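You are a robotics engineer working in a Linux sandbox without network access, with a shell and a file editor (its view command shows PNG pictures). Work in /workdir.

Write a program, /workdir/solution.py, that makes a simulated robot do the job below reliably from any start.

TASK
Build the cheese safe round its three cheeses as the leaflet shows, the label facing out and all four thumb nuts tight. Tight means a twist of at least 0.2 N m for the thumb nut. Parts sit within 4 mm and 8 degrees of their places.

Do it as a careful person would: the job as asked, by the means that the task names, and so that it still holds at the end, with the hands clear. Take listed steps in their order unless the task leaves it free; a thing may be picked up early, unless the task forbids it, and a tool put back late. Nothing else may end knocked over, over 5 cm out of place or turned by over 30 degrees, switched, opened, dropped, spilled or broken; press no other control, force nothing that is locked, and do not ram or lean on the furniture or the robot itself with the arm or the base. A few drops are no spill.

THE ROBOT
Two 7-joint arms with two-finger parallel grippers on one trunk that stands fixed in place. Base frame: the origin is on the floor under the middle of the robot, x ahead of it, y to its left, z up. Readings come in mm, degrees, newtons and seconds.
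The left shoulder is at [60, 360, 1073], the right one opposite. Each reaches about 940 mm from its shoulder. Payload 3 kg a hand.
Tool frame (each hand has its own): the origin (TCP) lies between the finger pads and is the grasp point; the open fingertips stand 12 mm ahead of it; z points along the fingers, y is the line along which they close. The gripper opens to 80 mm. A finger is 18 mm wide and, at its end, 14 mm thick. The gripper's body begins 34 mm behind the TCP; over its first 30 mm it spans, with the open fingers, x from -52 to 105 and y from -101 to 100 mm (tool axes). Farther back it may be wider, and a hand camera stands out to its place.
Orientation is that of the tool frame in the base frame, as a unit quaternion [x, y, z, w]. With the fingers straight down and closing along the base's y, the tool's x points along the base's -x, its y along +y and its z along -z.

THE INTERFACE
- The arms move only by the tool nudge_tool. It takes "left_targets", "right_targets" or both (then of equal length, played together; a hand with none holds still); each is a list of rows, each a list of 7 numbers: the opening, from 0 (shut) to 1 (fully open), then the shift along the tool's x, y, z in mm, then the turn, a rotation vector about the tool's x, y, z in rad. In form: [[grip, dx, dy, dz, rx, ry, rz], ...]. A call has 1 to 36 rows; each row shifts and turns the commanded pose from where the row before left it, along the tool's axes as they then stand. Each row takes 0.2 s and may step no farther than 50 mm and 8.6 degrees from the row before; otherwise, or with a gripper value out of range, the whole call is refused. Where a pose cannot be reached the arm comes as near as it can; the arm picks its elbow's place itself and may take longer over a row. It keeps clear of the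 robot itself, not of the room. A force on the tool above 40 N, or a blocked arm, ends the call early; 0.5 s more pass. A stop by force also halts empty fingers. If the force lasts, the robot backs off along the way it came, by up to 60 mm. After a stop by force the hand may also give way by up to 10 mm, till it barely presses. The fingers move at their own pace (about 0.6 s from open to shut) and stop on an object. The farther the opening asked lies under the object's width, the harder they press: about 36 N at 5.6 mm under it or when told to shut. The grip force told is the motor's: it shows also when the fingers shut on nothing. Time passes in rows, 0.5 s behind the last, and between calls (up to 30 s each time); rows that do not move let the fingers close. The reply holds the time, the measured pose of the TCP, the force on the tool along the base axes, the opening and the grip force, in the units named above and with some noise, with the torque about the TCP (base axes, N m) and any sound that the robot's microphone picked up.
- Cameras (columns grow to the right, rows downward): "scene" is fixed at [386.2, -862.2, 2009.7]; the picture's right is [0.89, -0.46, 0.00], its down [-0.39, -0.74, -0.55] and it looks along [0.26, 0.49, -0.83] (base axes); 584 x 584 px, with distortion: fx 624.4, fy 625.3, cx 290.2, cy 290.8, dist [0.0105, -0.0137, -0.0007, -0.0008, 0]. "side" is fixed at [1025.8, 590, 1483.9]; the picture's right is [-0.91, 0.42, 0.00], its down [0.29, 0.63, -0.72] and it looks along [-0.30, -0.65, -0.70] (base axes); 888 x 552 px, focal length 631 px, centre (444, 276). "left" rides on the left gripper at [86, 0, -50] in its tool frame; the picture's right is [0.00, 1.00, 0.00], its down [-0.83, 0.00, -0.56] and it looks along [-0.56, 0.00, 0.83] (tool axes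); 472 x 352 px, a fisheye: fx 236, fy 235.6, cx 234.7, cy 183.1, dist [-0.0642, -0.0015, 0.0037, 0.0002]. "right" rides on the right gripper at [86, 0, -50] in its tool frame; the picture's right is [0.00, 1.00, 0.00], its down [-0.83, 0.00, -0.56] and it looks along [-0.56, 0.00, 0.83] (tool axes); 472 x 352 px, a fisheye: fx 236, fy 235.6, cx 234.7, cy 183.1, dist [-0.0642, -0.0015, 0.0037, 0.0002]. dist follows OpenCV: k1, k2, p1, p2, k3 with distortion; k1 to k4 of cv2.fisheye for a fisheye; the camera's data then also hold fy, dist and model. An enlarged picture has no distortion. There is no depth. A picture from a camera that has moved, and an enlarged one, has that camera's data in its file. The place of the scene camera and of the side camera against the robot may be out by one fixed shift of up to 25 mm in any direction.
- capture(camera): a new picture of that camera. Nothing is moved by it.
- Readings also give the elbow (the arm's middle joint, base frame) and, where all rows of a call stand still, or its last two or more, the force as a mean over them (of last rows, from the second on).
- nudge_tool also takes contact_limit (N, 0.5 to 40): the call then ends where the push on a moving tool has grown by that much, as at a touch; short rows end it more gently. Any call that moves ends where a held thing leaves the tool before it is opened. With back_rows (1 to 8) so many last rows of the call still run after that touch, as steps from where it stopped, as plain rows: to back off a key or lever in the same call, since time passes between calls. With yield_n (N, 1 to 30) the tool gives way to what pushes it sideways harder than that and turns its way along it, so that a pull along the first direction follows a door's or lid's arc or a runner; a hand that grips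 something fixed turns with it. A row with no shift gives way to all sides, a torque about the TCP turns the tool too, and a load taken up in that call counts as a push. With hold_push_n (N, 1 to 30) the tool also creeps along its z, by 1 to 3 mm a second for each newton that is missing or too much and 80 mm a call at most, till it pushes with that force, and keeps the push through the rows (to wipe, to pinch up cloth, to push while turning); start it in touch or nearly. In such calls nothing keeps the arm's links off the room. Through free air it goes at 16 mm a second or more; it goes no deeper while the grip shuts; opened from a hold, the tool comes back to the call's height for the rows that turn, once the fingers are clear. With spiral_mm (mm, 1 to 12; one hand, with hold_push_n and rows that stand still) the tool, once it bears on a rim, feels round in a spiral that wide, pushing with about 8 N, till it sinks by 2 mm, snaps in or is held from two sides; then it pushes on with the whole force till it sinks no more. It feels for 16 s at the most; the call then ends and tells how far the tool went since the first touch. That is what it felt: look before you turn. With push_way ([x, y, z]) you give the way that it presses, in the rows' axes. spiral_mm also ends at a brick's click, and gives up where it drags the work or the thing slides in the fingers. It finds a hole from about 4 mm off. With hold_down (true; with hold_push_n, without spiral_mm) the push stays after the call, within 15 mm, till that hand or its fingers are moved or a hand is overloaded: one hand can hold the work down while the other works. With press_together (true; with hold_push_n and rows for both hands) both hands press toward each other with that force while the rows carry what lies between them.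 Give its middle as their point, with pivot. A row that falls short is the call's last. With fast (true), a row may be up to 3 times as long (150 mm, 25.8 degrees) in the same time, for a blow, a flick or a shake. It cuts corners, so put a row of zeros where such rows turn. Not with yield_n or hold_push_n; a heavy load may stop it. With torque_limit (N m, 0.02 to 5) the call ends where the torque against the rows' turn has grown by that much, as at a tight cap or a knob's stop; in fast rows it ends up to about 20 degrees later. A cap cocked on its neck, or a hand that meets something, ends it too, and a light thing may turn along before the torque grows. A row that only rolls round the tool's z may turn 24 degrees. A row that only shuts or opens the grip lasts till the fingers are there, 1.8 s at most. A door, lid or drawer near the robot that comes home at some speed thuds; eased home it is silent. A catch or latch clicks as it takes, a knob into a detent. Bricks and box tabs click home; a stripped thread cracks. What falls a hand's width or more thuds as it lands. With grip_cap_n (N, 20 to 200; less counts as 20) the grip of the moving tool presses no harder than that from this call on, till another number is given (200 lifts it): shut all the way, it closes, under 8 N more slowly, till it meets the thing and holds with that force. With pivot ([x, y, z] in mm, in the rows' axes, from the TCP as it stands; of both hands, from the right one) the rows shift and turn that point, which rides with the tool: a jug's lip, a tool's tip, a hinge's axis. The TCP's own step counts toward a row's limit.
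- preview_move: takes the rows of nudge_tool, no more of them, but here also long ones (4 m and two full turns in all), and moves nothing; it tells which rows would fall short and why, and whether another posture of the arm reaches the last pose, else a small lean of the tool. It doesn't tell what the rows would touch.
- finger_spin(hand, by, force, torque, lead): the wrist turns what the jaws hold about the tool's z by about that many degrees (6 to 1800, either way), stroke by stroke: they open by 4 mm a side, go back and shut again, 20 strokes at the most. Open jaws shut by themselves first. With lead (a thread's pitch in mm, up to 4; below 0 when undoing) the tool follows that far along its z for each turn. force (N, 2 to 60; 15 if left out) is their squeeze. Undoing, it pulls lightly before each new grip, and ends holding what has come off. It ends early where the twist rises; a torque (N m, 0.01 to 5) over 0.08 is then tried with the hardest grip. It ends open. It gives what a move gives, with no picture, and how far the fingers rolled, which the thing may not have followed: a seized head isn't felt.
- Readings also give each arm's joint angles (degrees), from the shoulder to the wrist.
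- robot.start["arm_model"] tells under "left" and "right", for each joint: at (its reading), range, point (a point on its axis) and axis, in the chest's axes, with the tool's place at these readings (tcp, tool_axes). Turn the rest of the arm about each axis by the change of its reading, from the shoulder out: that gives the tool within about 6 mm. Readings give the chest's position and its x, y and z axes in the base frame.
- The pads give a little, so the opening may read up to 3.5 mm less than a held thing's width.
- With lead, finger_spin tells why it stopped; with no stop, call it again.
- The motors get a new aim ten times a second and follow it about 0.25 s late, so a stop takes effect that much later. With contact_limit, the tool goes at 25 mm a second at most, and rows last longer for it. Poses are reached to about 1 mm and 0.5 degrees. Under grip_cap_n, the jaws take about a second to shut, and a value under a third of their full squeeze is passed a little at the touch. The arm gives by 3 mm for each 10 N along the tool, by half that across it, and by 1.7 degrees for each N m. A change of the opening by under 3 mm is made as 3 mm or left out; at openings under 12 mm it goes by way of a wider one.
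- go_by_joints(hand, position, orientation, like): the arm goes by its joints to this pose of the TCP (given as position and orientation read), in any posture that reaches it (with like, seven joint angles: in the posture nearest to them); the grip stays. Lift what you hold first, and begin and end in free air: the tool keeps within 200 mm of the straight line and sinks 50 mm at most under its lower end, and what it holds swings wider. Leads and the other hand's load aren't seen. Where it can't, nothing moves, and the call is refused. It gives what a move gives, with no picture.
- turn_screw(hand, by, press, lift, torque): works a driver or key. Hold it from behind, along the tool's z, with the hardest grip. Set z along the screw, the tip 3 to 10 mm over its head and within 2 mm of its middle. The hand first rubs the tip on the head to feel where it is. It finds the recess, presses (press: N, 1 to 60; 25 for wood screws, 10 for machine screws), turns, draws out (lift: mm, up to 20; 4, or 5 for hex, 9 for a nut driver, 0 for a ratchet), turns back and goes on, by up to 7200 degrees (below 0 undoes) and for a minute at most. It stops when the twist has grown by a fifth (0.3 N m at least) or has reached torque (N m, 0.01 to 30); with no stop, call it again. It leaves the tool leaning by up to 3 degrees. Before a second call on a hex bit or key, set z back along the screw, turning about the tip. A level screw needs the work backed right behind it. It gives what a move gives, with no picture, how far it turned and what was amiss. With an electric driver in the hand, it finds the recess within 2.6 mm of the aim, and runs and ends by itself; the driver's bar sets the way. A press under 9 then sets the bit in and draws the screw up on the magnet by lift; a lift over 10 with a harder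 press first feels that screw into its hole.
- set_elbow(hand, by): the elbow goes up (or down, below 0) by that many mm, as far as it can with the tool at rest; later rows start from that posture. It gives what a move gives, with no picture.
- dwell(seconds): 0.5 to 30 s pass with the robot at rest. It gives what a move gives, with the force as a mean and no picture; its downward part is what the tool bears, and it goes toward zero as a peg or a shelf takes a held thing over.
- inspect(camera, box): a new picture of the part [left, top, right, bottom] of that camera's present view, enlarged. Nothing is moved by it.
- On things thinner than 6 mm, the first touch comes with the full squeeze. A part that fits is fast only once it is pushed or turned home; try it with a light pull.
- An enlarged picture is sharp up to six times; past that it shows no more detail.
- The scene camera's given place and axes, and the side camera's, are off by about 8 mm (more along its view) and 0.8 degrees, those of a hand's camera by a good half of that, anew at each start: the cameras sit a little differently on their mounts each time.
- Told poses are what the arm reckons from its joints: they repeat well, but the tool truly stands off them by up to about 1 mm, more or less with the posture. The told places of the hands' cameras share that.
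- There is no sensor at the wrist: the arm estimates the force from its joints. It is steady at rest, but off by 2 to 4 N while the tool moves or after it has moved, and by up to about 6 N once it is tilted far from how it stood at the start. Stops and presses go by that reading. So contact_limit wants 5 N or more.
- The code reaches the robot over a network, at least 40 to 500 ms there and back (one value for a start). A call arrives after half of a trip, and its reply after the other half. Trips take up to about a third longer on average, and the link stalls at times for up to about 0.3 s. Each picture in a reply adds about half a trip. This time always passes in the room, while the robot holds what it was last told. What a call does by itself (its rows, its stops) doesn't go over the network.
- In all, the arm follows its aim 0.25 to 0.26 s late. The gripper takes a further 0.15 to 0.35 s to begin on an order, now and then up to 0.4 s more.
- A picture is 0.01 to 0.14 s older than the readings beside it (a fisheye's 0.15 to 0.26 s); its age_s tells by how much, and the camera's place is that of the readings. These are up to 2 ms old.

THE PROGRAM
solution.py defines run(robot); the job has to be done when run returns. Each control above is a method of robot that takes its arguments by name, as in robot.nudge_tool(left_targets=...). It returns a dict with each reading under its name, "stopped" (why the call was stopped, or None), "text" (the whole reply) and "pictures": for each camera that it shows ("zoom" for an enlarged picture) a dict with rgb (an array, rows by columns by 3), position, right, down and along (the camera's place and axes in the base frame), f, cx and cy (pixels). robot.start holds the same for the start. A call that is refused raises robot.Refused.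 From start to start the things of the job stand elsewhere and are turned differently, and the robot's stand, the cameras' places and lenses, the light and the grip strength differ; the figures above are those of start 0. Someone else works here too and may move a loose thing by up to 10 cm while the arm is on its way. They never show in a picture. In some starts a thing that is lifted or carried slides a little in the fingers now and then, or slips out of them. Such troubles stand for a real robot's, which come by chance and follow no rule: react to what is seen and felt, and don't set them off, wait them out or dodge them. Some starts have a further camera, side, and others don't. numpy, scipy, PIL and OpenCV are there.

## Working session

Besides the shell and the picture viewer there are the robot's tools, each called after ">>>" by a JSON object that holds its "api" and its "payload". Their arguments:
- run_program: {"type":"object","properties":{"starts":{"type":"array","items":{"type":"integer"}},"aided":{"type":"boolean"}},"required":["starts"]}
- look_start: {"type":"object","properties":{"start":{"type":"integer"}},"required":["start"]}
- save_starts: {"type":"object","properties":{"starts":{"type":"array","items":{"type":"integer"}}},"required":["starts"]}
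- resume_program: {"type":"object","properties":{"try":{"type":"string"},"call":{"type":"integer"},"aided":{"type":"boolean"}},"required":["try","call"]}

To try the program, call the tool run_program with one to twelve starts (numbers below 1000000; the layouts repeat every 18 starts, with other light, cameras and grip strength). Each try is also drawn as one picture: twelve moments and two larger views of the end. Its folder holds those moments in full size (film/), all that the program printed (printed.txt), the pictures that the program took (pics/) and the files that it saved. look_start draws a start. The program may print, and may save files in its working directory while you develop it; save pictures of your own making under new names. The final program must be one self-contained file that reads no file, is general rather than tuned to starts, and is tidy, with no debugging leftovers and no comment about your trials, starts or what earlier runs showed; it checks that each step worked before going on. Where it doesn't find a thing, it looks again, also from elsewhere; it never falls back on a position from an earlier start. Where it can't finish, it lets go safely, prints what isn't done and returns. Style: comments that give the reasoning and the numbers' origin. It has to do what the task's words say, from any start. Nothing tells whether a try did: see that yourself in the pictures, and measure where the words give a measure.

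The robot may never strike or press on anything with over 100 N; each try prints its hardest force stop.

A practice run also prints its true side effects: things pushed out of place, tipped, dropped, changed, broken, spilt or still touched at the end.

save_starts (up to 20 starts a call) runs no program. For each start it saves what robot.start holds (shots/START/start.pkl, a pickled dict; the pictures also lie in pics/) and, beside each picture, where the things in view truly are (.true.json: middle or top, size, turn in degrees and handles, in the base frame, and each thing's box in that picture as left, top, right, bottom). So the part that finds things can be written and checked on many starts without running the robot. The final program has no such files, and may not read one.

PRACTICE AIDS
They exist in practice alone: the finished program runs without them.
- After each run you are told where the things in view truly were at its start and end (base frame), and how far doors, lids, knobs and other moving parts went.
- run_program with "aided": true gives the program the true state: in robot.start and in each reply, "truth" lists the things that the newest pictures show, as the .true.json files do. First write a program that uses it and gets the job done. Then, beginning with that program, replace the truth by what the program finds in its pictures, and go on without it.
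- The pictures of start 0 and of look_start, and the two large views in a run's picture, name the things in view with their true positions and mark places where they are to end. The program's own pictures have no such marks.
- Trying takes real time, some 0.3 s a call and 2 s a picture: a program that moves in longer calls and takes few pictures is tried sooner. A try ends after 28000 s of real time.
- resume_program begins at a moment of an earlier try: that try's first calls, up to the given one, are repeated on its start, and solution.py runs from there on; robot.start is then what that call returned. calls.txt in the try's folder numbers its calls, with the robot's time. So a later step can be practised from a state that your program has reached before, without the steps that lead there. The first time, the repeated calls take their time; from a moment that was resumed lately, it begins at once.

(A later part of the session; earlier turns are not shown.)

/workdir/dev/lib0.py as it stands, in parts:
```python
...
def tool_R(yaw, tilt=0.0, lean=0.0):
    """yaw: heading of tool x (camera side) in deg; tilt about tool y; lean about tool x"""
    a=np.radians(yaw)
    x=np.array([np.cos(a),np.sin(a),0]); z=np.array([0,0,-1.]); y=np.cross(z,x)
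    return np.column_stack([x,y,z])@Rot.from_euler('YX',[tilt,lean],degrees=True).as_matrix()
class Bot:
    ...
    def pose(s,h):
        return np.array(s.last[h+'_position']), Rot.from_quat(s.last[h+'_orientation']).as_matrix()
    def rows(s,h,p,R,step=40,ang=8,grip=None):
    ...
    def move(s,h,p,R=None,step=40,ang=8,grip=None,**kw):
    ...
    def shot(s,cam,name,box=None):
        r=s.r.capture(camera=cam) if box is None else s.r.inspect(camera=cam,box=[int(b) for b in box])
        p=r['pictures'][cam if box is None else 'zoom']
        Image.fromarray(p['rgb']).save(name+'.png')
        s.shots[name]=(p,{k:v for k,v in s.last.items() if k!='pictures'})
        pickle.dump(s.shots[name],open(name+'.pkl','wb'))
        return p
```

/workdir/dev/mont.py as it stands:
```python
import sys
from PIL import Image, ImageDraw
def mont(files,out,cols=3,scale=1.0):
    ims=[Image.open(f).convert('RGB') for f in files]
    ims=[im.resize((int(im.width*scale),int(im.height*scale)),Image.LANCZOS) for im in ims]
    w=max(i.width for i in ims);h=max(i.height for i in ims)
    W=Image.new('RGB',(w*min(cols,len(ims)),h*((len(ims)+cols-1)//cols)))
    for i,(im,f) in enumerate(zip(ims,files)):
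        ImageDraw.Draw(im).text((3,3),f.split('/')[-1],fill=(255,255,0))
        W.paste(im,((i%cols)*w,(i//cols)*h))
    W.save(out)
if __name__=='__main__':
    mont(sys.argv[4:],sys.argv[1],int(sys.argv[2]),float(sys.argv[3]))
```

View /tmp/a.png

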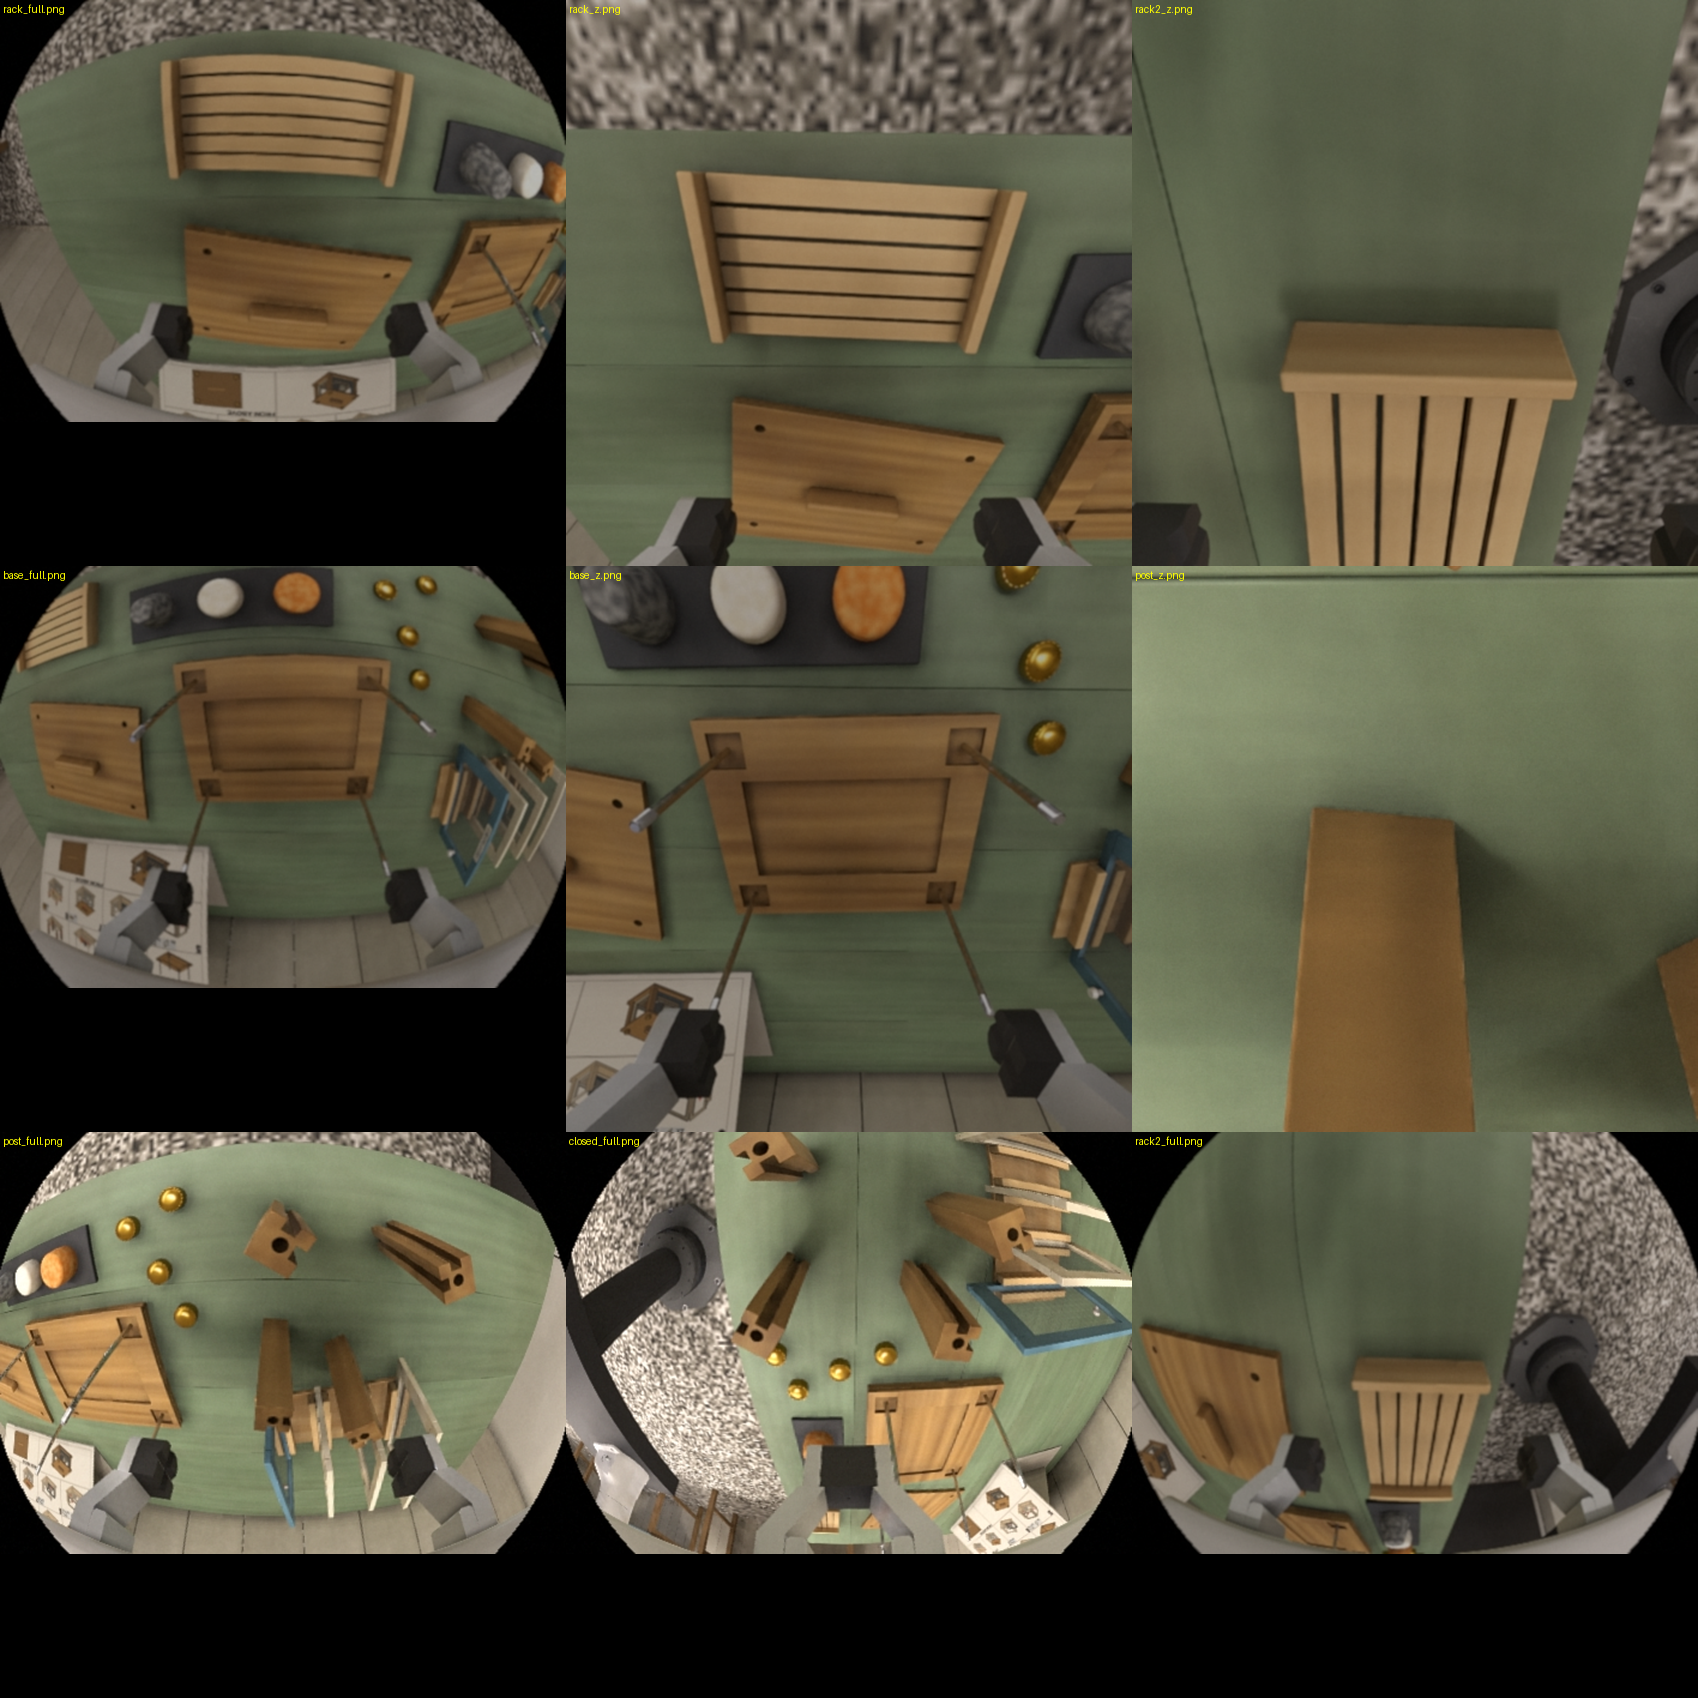

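View /tmp/b.png

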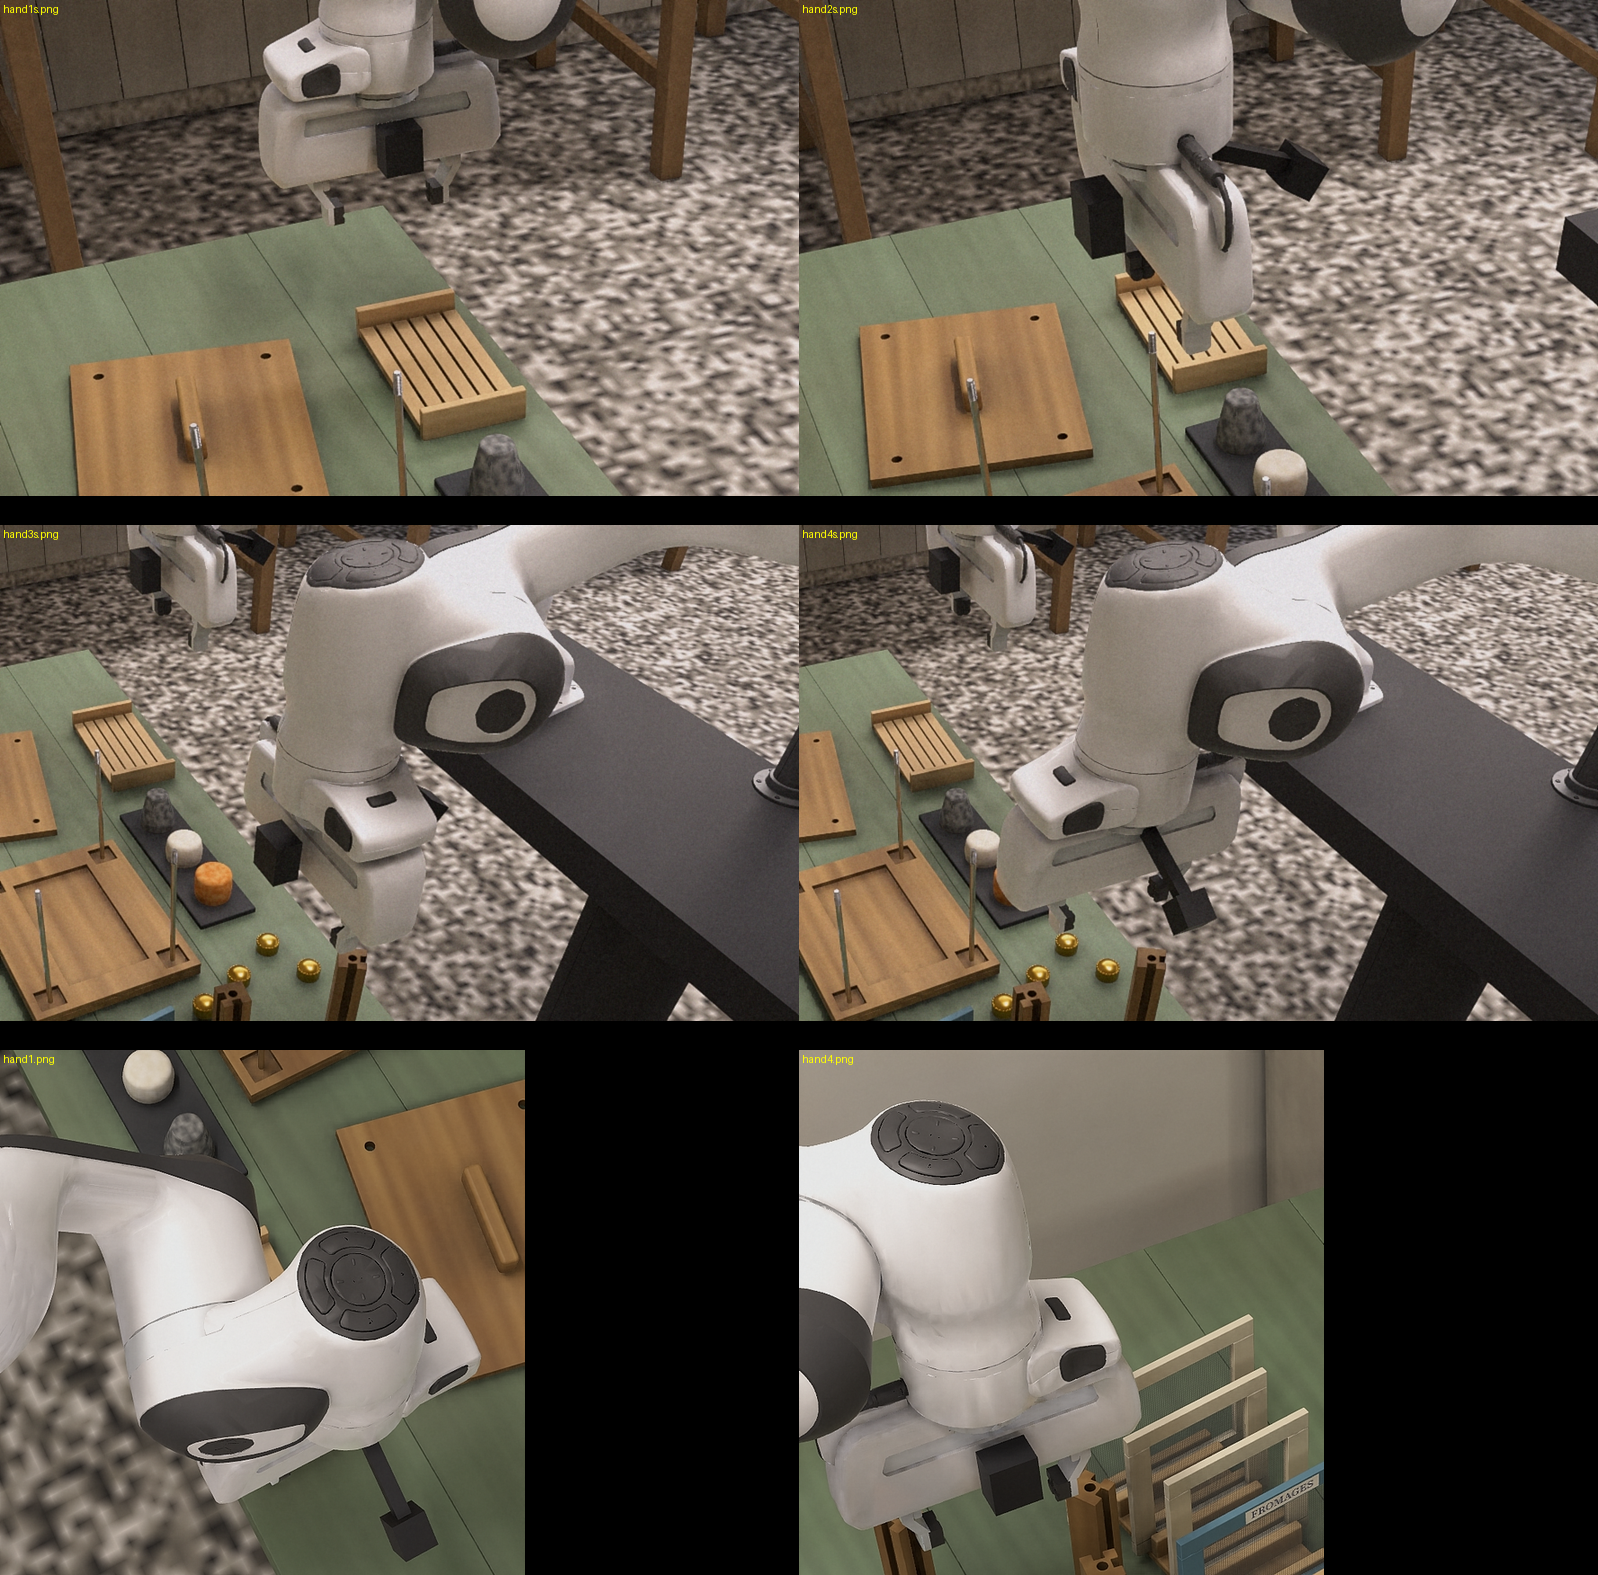

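```bash
cd /workdir/dev; cat > e2.py <<'EOF'
def run(robot):
    b=Bot(robot)
    # slate: push its right end toward +y with shut fingertips
    b.move('right',[642,-360,900],tool_R(180),grip=0)
    b.move('right',[642,-360,770]); b.move('right',[642,-360,770])
    b.move('right',[642,-360,740],step=5,contact_limit=6)
    p,R=b.pose('right')
    b.move('right',p+[0,0,2.5])
    p,R=b.pose('right')
    r=b.move('right',p+[0,45,0],step=5,contact_limit=12); print(r['text'][:300])
    b.move('right',p); b.move('right',[642,-360,950],grip=1)
    b.shot('scene','s1',[200,200,400,400])
    # base: grip the front rim
    b.move('right',[731,-150,960],tool_R(92))
    b.move('right',[731,-150,800],step=15,contact_limit=8)
    b.shot('side','s2',[300,60,560,300])
    b.move('right',[731,-150,763.5],step=5,contact_limit=8)
    b.move('right',b.pose('right')[0],grip=0)
    b.shot('side','s3',[300,60,560,300])
    p,R=b.pose('right')
    b.move('right',p+[60,-20,0],step=5,contact_limit=20)
    print(robot.dwell(seconds=1)['right_contact_force'])
    b.move('right',p+[60,-20,5],step=2,contact_limit=20)
    r=robot.dwell(seconds=1);print(r['right_contact_force'],r['right_moment'])
    b.move('right',p+[60,-20,30],step=2,contact_limit=20)
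    r=robot.dwell(seconds=1);print(r['right_contact_force'],r['right_moment'])
    b.shot('side','s4',[300,60,560,300])
    b.move('right',p+[60,-20,0],step=2,contact_limit=20)
    b.move('right',b.pose('right')[0],grip=1)
    b.move('right',b.pose('right')[0]+[0,0,200],step=15,contact_limit=8)
    b.move('right',[600,-300,1000],tool_R(180))
    # stand: push its left end toward -y
    b.move('left',[830,360,950],tool_R(180,-25),grip=0)
    b.move('left',[852,360,800])
    b.move('left',[852,360,740],step=5,contact_limit=6)
    p,R=b.pose('left')
    b.move('left',p+[0,0,2.5])
    p,R=b.pose('left')
    b.shot('side','s5',[320,300,640,552])
EOF
cat lib0.py e2.py > ../solution.py; python3 -c "
exec(open('lib0.py').read()); print(tool_R(180,-25)); print(tool_R(180,25))"
```

```text
[[-9.06307787e-01  1.22464680e-16  4.22618262e-01]
 [ 1.10990693e-16  1.00000000e+00 -5.17558102e-17]
 [-4.22618262e-01  0.00000000e+00 -9.06307787e-01]]
[[-9.06307787e-01  1.22464680e-16 -4.22618262e-01]
 [ 1.10990693e-16  1.00000000e+00  5.17558102e-17]
 [ 4.22618262e-01  0.00000000e+00 -9.06307787e-01]]
```

```bash
cd /workdir/dev; cat >> e2.py <<'EOF'
    r=b.move('left',p+[4,-35,0],step=5,contact_limit=10); print(r['text'][:300])
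    b.shot('side','s6',[320,300,640,552])
    b.move('left',p); b.move('left',[800,360,1000])
EOF
cat lib0.py e2.py > ../solution.py
```

```text
(no output)
```

>>> {"api": "run_program", "payload": {"starts": [0]}}

```text
start 0: the program ran to its end; ended at 65 s after 35 calls; force stops 2, the hardest at 52 N; side effects: none; picture: runs/004_start0/film.png
truly, at the start (base frame, mm): cheese safe base middle [801.0, -130.0, 823.0], turned -88.0 degrees; grooved post middle [770.0, 196.0, 805.0], turned -58.0 degrees; grooved post middle [627.0, 131.0, 805.0], turned 57.0 degrees; grooved post middle [747.0, 125.0, 805.0], turned -6.0 degrees; grooved post middle [639.0, 236.0, 805.0], turned -154.0 degrees; slatted rack middle [616.0, -448.0, 754.0], turned -92.0 degrees; goat cheese middle [641.0, -193.0, 763.0], turned -89.0 degrees; ashed cheese middle [642.0, -268.0, 772.0], turned -89.0 degrees; washed cheese middle [639.0, -118.0, 766.0], turned -89.0 degrees; long gauze panel middle [864.0, 286.0, 810.0], turned 9.0 degrees; short gauze panel middle [872.0, 235.0, 810.0], turned 9.0 degrees; short gauze panel middle [880.0, 184.0, 810.0], turned 9.0 degrees; labelled gauze panel middle [888.0, 127.0, 810.0], turned 9.0 degrees; cheese safe roof middle [832.0, -442.0, 757.0], turned -101.0 degrees; thumb nut middle [620.0, -21.0, 749.0], turned -112.0 degrees; thumb nut middle [599.0, 32.0, 749.0], turned -76.0 degrees
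truly, at the end (base frame, mm): cheese safe base middle [862.0, -150.0, 823.0], turned -88.0 degrees; grooved post middle [770.0, 196.0, 805.0], turned -58.0 degrees; grooved post middle [627.0, 131.0, 805.0], turned 57.0 degrees; grooved post middle [747.0, 125.0, 805.0], turned -6.0 degrees; grooved post middle [639.0, 236.0, 805.0], turned -154.0 degrees; slatted rack middle [615.0, -451.0, 754.0], turned -92.0 degrees; goat cheese middle [641.0, -193.0, 763.0], turned -89.0 degrees; ashed cheese middle [642.0, -268.0, 772.0], turned -89.0 degrees; washed cheese middle [639.0, -118.0, 766.0], turned -89.0 degrees; long gauze panel middle [867.0, 293.0, 809.0], turned 9.0 degrees; short gauze panel middle [872.0, 235.0, 810.0], turned 9.0 degrees; short gauze panel middle [880.0, 184.0, 810.0], turned 9.0 degrees; labelled gauze panel middle [888.0, 127.0, 810.0], turned 9.0 degrees; cheese safe roof middle [832.0, -442.0, 757.0], turned -101.0 degrees; thumb nut middle [620.0, -21.0, 749.0], turned -112.0 degrees; thumb nut middle [599.0, 32.0, 749.0], turned -76.0 degrees
stopped in row 1 (right hand): the held thing left the tool; the commanded pose is now the measured one q [19.1, 61.1, -6.7, 67.8, 7.5, 51.5, 99.2] t 35.1
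[0.6, -1.4, -0.6] [0.25, -0.17, 0.02]
move right [ 790.8 -169.8  766.5] err [0.3 0.3 5.9] [0. 0. 0.] F [-5.2, -3.0, 9.8] w 0.0 28.1 None q [19.1, 61.1, -6.7, 67.7, 7.5, 51.5, 99.2] t 38.3
move right [ 791.1 -169.5  772.4] err [-0.2 -0.1  0.1] [-0.    0.16  0.  ] F [0.4, -1.0, -1.0] w 80.0 0.1 None q [19.1, 61.0, -6.7, 67.9, 7.5, 51.5, 99.2] t 40.1
move right [ 790.9 -169.6  972.5] err [-0.3 -0.7 -5.3] [0. 0. 0.] F [0.4, -0.6, 0.1] w 80.0 0.1 None q [20.0, 44.6, -8.4, 67.7, 6.3, 68.1, 99.7] t 48.7
move right [ 600. -300. 1000.] err [ 0.   0.2 -0.7] [ 0.23 -0.    0.23] F [-0.1, -0.5, -0.3] w 80.0 0.1 None q [7.0, 4.0, -0.7, 124.8, 0.3, 51.2, 6.0] t 51.7
move left [830. 360. 950.] err [-0.2 -0.2  0.3] [-0.14  0.4   0.09] F [-1.4, 1.5, -0.1] w 0.0 28.5 None q [-2.3, 36.3, 2.6, 92.7, -2.8, 26.4, 1.7] t 53.9
move left [852. 360. 800.] err [ 4.  -6.3 41. ] [-3.49 -0.72 -1.23] F [-1.7, 1.3, 5.2] w 0.0 0.1 stopped in row 4 (left hand): the force on the tool passed its limit at 52 N (the readings are from after the stop); the commanded pose is now the measured one q [-5.2, 51.9, 6.6, 83.6, -1.2, 19.6, -1.6] t 55.4
move left [852. 360. 740.] err [  3.6  -3.6 101.8] [ 0.78 -0.11  0.18] F [-0.1, 0.5, 2.1] w 0.0 0.0 stopped in row 2 (left hand): the force on the tool changed by as much as was asked; the commanded pose now lies on the row's line, as far along as the tool got q [-4.6, 51.6, 5.7, 83.9, -1.6, 19.4, -1.0] t 56.5
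move left [855.6 356.4 844.3] err [-0.3  0.  -0.6] [ 0.36 -0.23 -0.03] F [-0.2, 0.8, -0.5] w 0.0 0.0 None q [-4.2, 51.3, 5.2, 84.2, -1.9, 19.1, -0.7] t 57.4
move left [859.3 321.4 843.7] err [0.  0.1 0.7] [0. 0. 0.] F [-1.2, 2.1, 0.7] w 0.0 0.0 None q [-0.4, 52.0, 3.7, 82.7, -2.3, 19.8, 2.8] t 60.1
clock: 60.1
left_position: [859.3, 321.5, 844.4]
left_orientation: [0.004, 0.975, -0.023, 0.222]
left_contact_force: [-1.2, 2.1, 0.7]
left_moment: [-0.38, 0.0, -0.08]
left_gripper_width: 0.0
left_grip_force: 0.0
left_joint angles: [-0.4, 52.0, 3.7, 82.7, -2.3, 19.8, 2.8]
left_elbow: [360.2, 357.0, 1
move left [855.3 356.4 843.7] err [ 0.  -2.  -0.6] [0.2  0.11 0.16] F [0.1, 1.7, -0.9] w 0.0 0.0 None q [-3.8, 51.3, 4.8, 84.1, -1.9, 19.1, -0.4] t 62.3
move left [ 800.  360. 1000.] err [ 0.3  1.1 -0.7] [-0.11  0.   -0.03] F [-1.8, 0.6, 1.1] w 0.0 0.0 None q [-6.2, 27.2, 6.6, 100.5, -0.1, 26.9, -1.4] t 64.6
```

```bash
cd /workdir/runs/004_start0; grep -v -E '^(left_|right_|clock)' printed.txt | head -24 | cut -c1-420;  python3 ../../dev/mont.py /tmp/b.png 2 0.8 s2.png s3.png s4.png s5.png
```

```text
move right [ 642. -360.  900.] err [ 0.2 -0.5  0.3] [0.   0.34 0.11] F [0.1, -0.5, 1.2] w 0.0 28.4 None q [0.9, 19.2, -0.9, 120.0, 0.5, 41.1, -0.6] t 2.0
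move right [ 642. -360.  770.] err [ 0.3  0.7 10.6] [-0.11 -0.11  0.  ] F [-2.2, -1.2, 5.4] w 0.0 28.3 stopped in row 4 (right hand): the force on the tool passed its limit at 40 N (the readings are from after the stop); the commanded pose is now the measured one q [0.9, 33.8, -0.8, 118.6, 0.6, 27.8, -0.3] t 3.6
move right [ 642. -360.  770.] err [ 0.6  0.8 10.5] [-0.23 -0.23  0.  ] F [-9.0, 0.3, 25.6] w 0.0 0.0 None q [1.2, 33.9, -1.0, 118.6, 0.4, 27.5, -0.1] t 4.4
move right [ 642. -360.  740.] err [ 1.5  0.3 40.5] [-0.11  0.34 -0.12] F [-1.6, -1.3, 5.8] w 0.0 0.1 stopped in row 2 (right hand): the force on the tool changed by as much as was asked; the commanded pose now lies on the row's line, as far along as the tool got q [1.1, 33.9, -1.0, 118.4, 0.4, 28.0, -0.1] t 5.4
move right [ 643.5 -359.7  783. ] err [-0.3 -0.2 -2.2] [0.11 0.   0.11] F [-0.2, -1.7, 0.3] w 0.0 0.0 None q [1.0, 33.8, -0.9, 118.4, 0.5, 28.2, -0.3] t 6.2
move right [ 643.2 -314.9  780.8] err [-0.2  0.4  1. ] [0. 0. 0.] F [0.5, -1.5, -0.5] w 0.0 0.1 None q [5.2, 33.9, -0.6, 118.0, 0.2, 28.5, 4.4] t 8.6
move right [ 643.2 -359.9  780.8] err [-0.2  0.1  0.8] [ 0.11  0.   -0.  ] F [-0.3, -0.6, -0.4] w 0.0 0.1 None q [0.8, 33.7, -0.8, 118.5, 0.6, 28.2, -0.4] t 9.6
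move right [ 642. -360.  950.] err [-0.4 -1.1 -0.7] [ 0.11 -0.11 -0.  ] F [0.7, -1.3, -0.2] w 80.0 0.0 None q [0.9, 14.2, -1.0, 119.0, 0.1, 47.0, -0.3] t 11.2
move right [ 731. -150.  960.] err [ 1.1  0.5 -0.3] [-0.16 -0.    0.11] F [-1.1, -1.1, 0.5] w 80.0 0.0 None q [23.8, 33.9, -8.0, 86.8, 4.9, 59.7, 102.6] t 14.6
move right [ 731. -150.  800.] err [-1.1 -0.1  0.8] [0.   0.   0.16] F [-0.1, -0.4, 0.4] w 80.0 0.1 None q [23.1, 47.5, -6.7, 88.7, 7.0, 44.2, 101.2] t 21.6
move right [ 731.  -150.   763.5] err [-0.2  0.6  2.8] [ 0.17 -0.32  0.  ] F [-0.8, -0.9, 0.2] w 80.0 0.0 stopped in row 8 (right hand): the force on the tool changed by as much as was asked; the commanded pose now lies on the row's line, as far along as the tool got q [22.9, 51.5, -6.4, 87.2, 7.4, 41.4, 101.0] t 24.5
move right [ 730.8 -149.4  766.3] err [ 0.  -0.4  0.2] [-0.01  0.32 -0.32] F [-4.6, -1.2, 0.0] w 46.6 35.5 None q [22.8, 51.6, -6.4, 86.9, 7.6, 41.9, 101.2] t 26.2
move right [ 790.8 -169.8  766.5] err [ 0.4 -0.4  0.2] [0. 0. 0.] F [-0.5, -0.3, 0.4] w 46.6 35.5 None q [19.0, 61.8, -6.6, 67.4, 7.5, 51.2, 99.1] t 30.3
[-0.9, -1.1, 0.1]
move right [ 790.8 -169.8  771.5] err [-0.5 -0.4 -2.4] [-0.18  0.81 -0.  ] F [0.0, -1.0, -6.3] w 46.6 35.8 None q [19.0, 61.8, -6.7, 66.8, 7.5, 52.6, 99.3] t 33.1
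[1.2, -1.3, 0.4] [0.24, -0.17, 0.02]
move right [ 790.8 -169.8  796.5] err [  0.4   0.3 -24.1] [ 0.18 -0.97  0.  ] F [0.0, -1.6, 1.8] w 0.0 28.0 stopped in row 1 (right hand): the held thing left the tool; the commanded pose is now the measured one q [19.1, 61.1, -6.7, 67.8, 7.5, 51.5, 99.2] t 35.1
[0.6, -1.4, -0.6] [0.25, -0.17, 0.02]
move right [ 790.8 -169.8  766.5] err [0.3 0.3 5.9] [0. 0. 0.] F [-5.2, -3.0, 9.8] w 0.0 28.1 None q [19.1, 61.1, -6.7, 67.7, 7.5, 51.5, 99.2] t 38.3
move right [ 791.1 -169.5  772.4] err [-0.2 -0.1  0.1] [-0.    0.16  0.  ] F [0.4, -1.0, -1.0] w 80.0 0.1 None q [19.1, 61.0, -6.7, 67.9, 7.5, 51.5, 99.2] t 40.1
move right [ 790.9 -169.6  972.5] err [-0.3 -0.7 -5.3] [0. 0. 0.] F [0.4, -0.6, 0.1] w 80.0 0.1 None q [20.0, 44.6, -8.4, 67.7, 6.3, 68.1, 99.7] t 48.7
move right [ 600. -300. 1000.] err [ 0.   0.2 -0.7] [ 0.23 -0.    0.23] F [-0.1, -0.5, -0.3] w 80.0 0.1 None q [7.0, 4.0, -0.7, 124.8, 0.3, 51.2, 6.0] t 51.7
move left [830. 360. 950.] err [-0.2 -0.2  0.3] [-0.14  0.4   0.09] F [-1.4, 1.5, -0.1] w 0.0 28.5 None q [-2.3, 36.3, 2.6, 92.7, -2.8, 26.4, 1.7] t 53.9
move left [852. 360. 800.] err [ 4.  -6.3 41. ] [-3.49 -0.72 -1.23] F [-1.7, 1.3, 5.2] w 0.0 0.1 stopped in row 4 (left hand): the force on the tool passed its limit at 52 N (the readings are from after the stop); the commanded pose is now the measured one q [-5.2, 51.9, 6.6, 83.6, -1.2, 19.6, -1.6] t 55.4
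```

View /tmp/b.png

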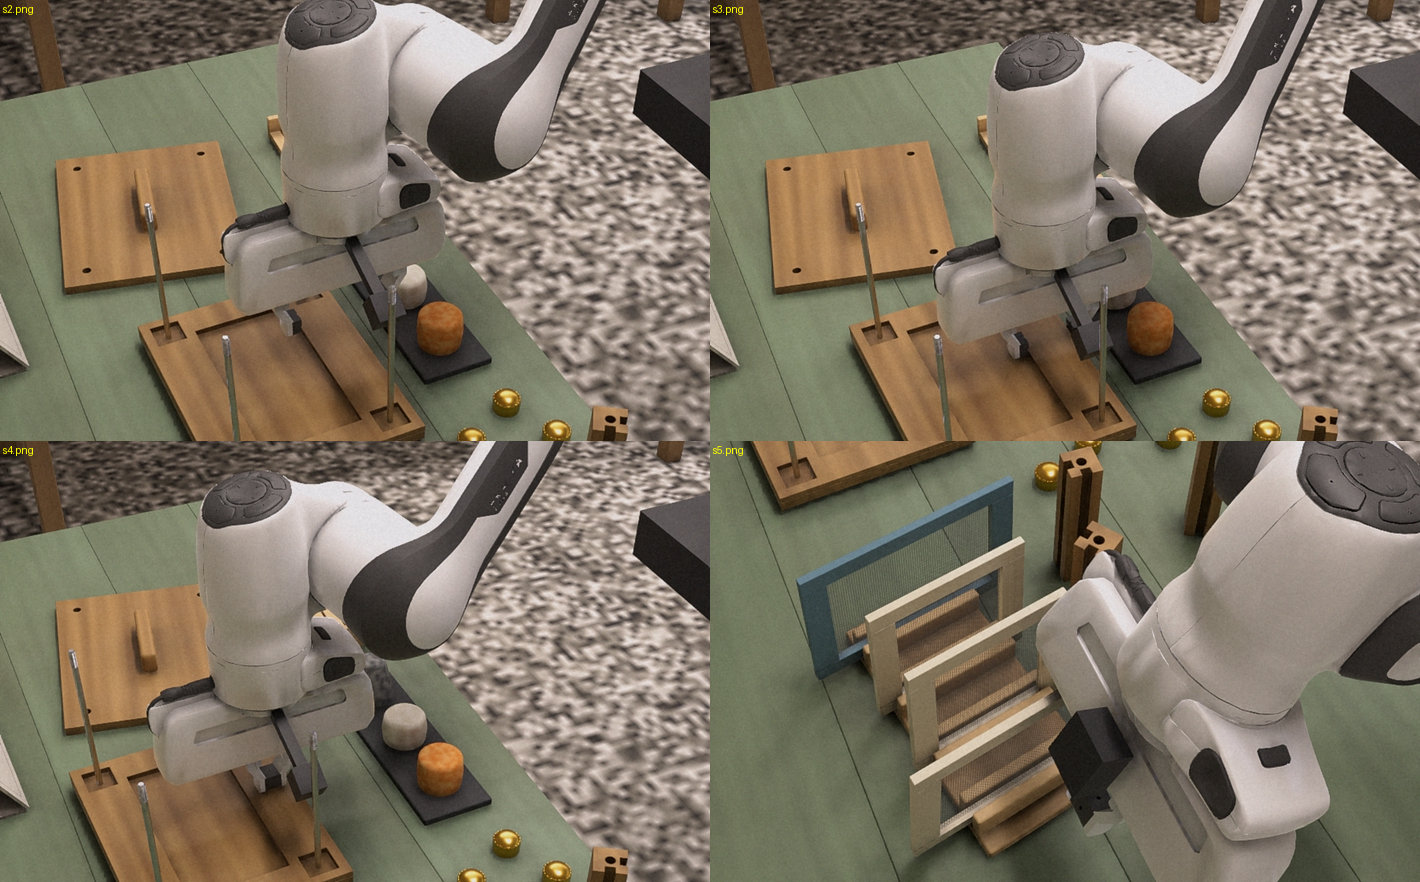

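```bash
cd /workdir/dev; cat >> lib0.py <<'EOF'
def both(b,L,R,**kw):
    rl=b.rows('left',np.array(L[0],float),L[1]); rr=b.rows('right',np.array(R[0],float),R[1])
    n=max(len(rl),len(rr))
    rl+=[[b.grip['left'],0,0,0,0,0,0]]*(n-len(rl)); rr+=[[b.grip['right'],0,0,0,0,0,0]]*(n-len(rr))
    b.last=b.r.nudge_tool(left_targets=rl,right_targets=rr,**kw)
    if b.last['stopped']: print(b.last['stopped'])
EOF
cat > e3.py <<'EOF'
import time
def run(robot):
    b=Bot(robot)
    t0=time.time()
    P=[(([600,300,1080],180),([600,-180,1080],180)),
       (([600,30,1080],180),([600,-480,1080],180)),
       (([720,120,1010],255),([740,-340,1010],105)),
       (([720,220,1010],180),([740,-340,1010],180)),
       (([720,200,1010],90),([740,-300,1010],270))]
    for i,(l,r) in enumerate(P):
        both(b,(l[0],tool_R(l[1])),(r[0],tool_R(r[1])))
        t1=time.time()
        b.shot('left',f'L{i}'); b.shot('right',f'R{i}')
        if i==0: print(b.last['clock'],t1-t0,time.time()-t1)
    print(b.last['clock'],time.time()-t0)
EOF
cat lib0.py e3.py > ../solution.py
```

```text
(no output)
```

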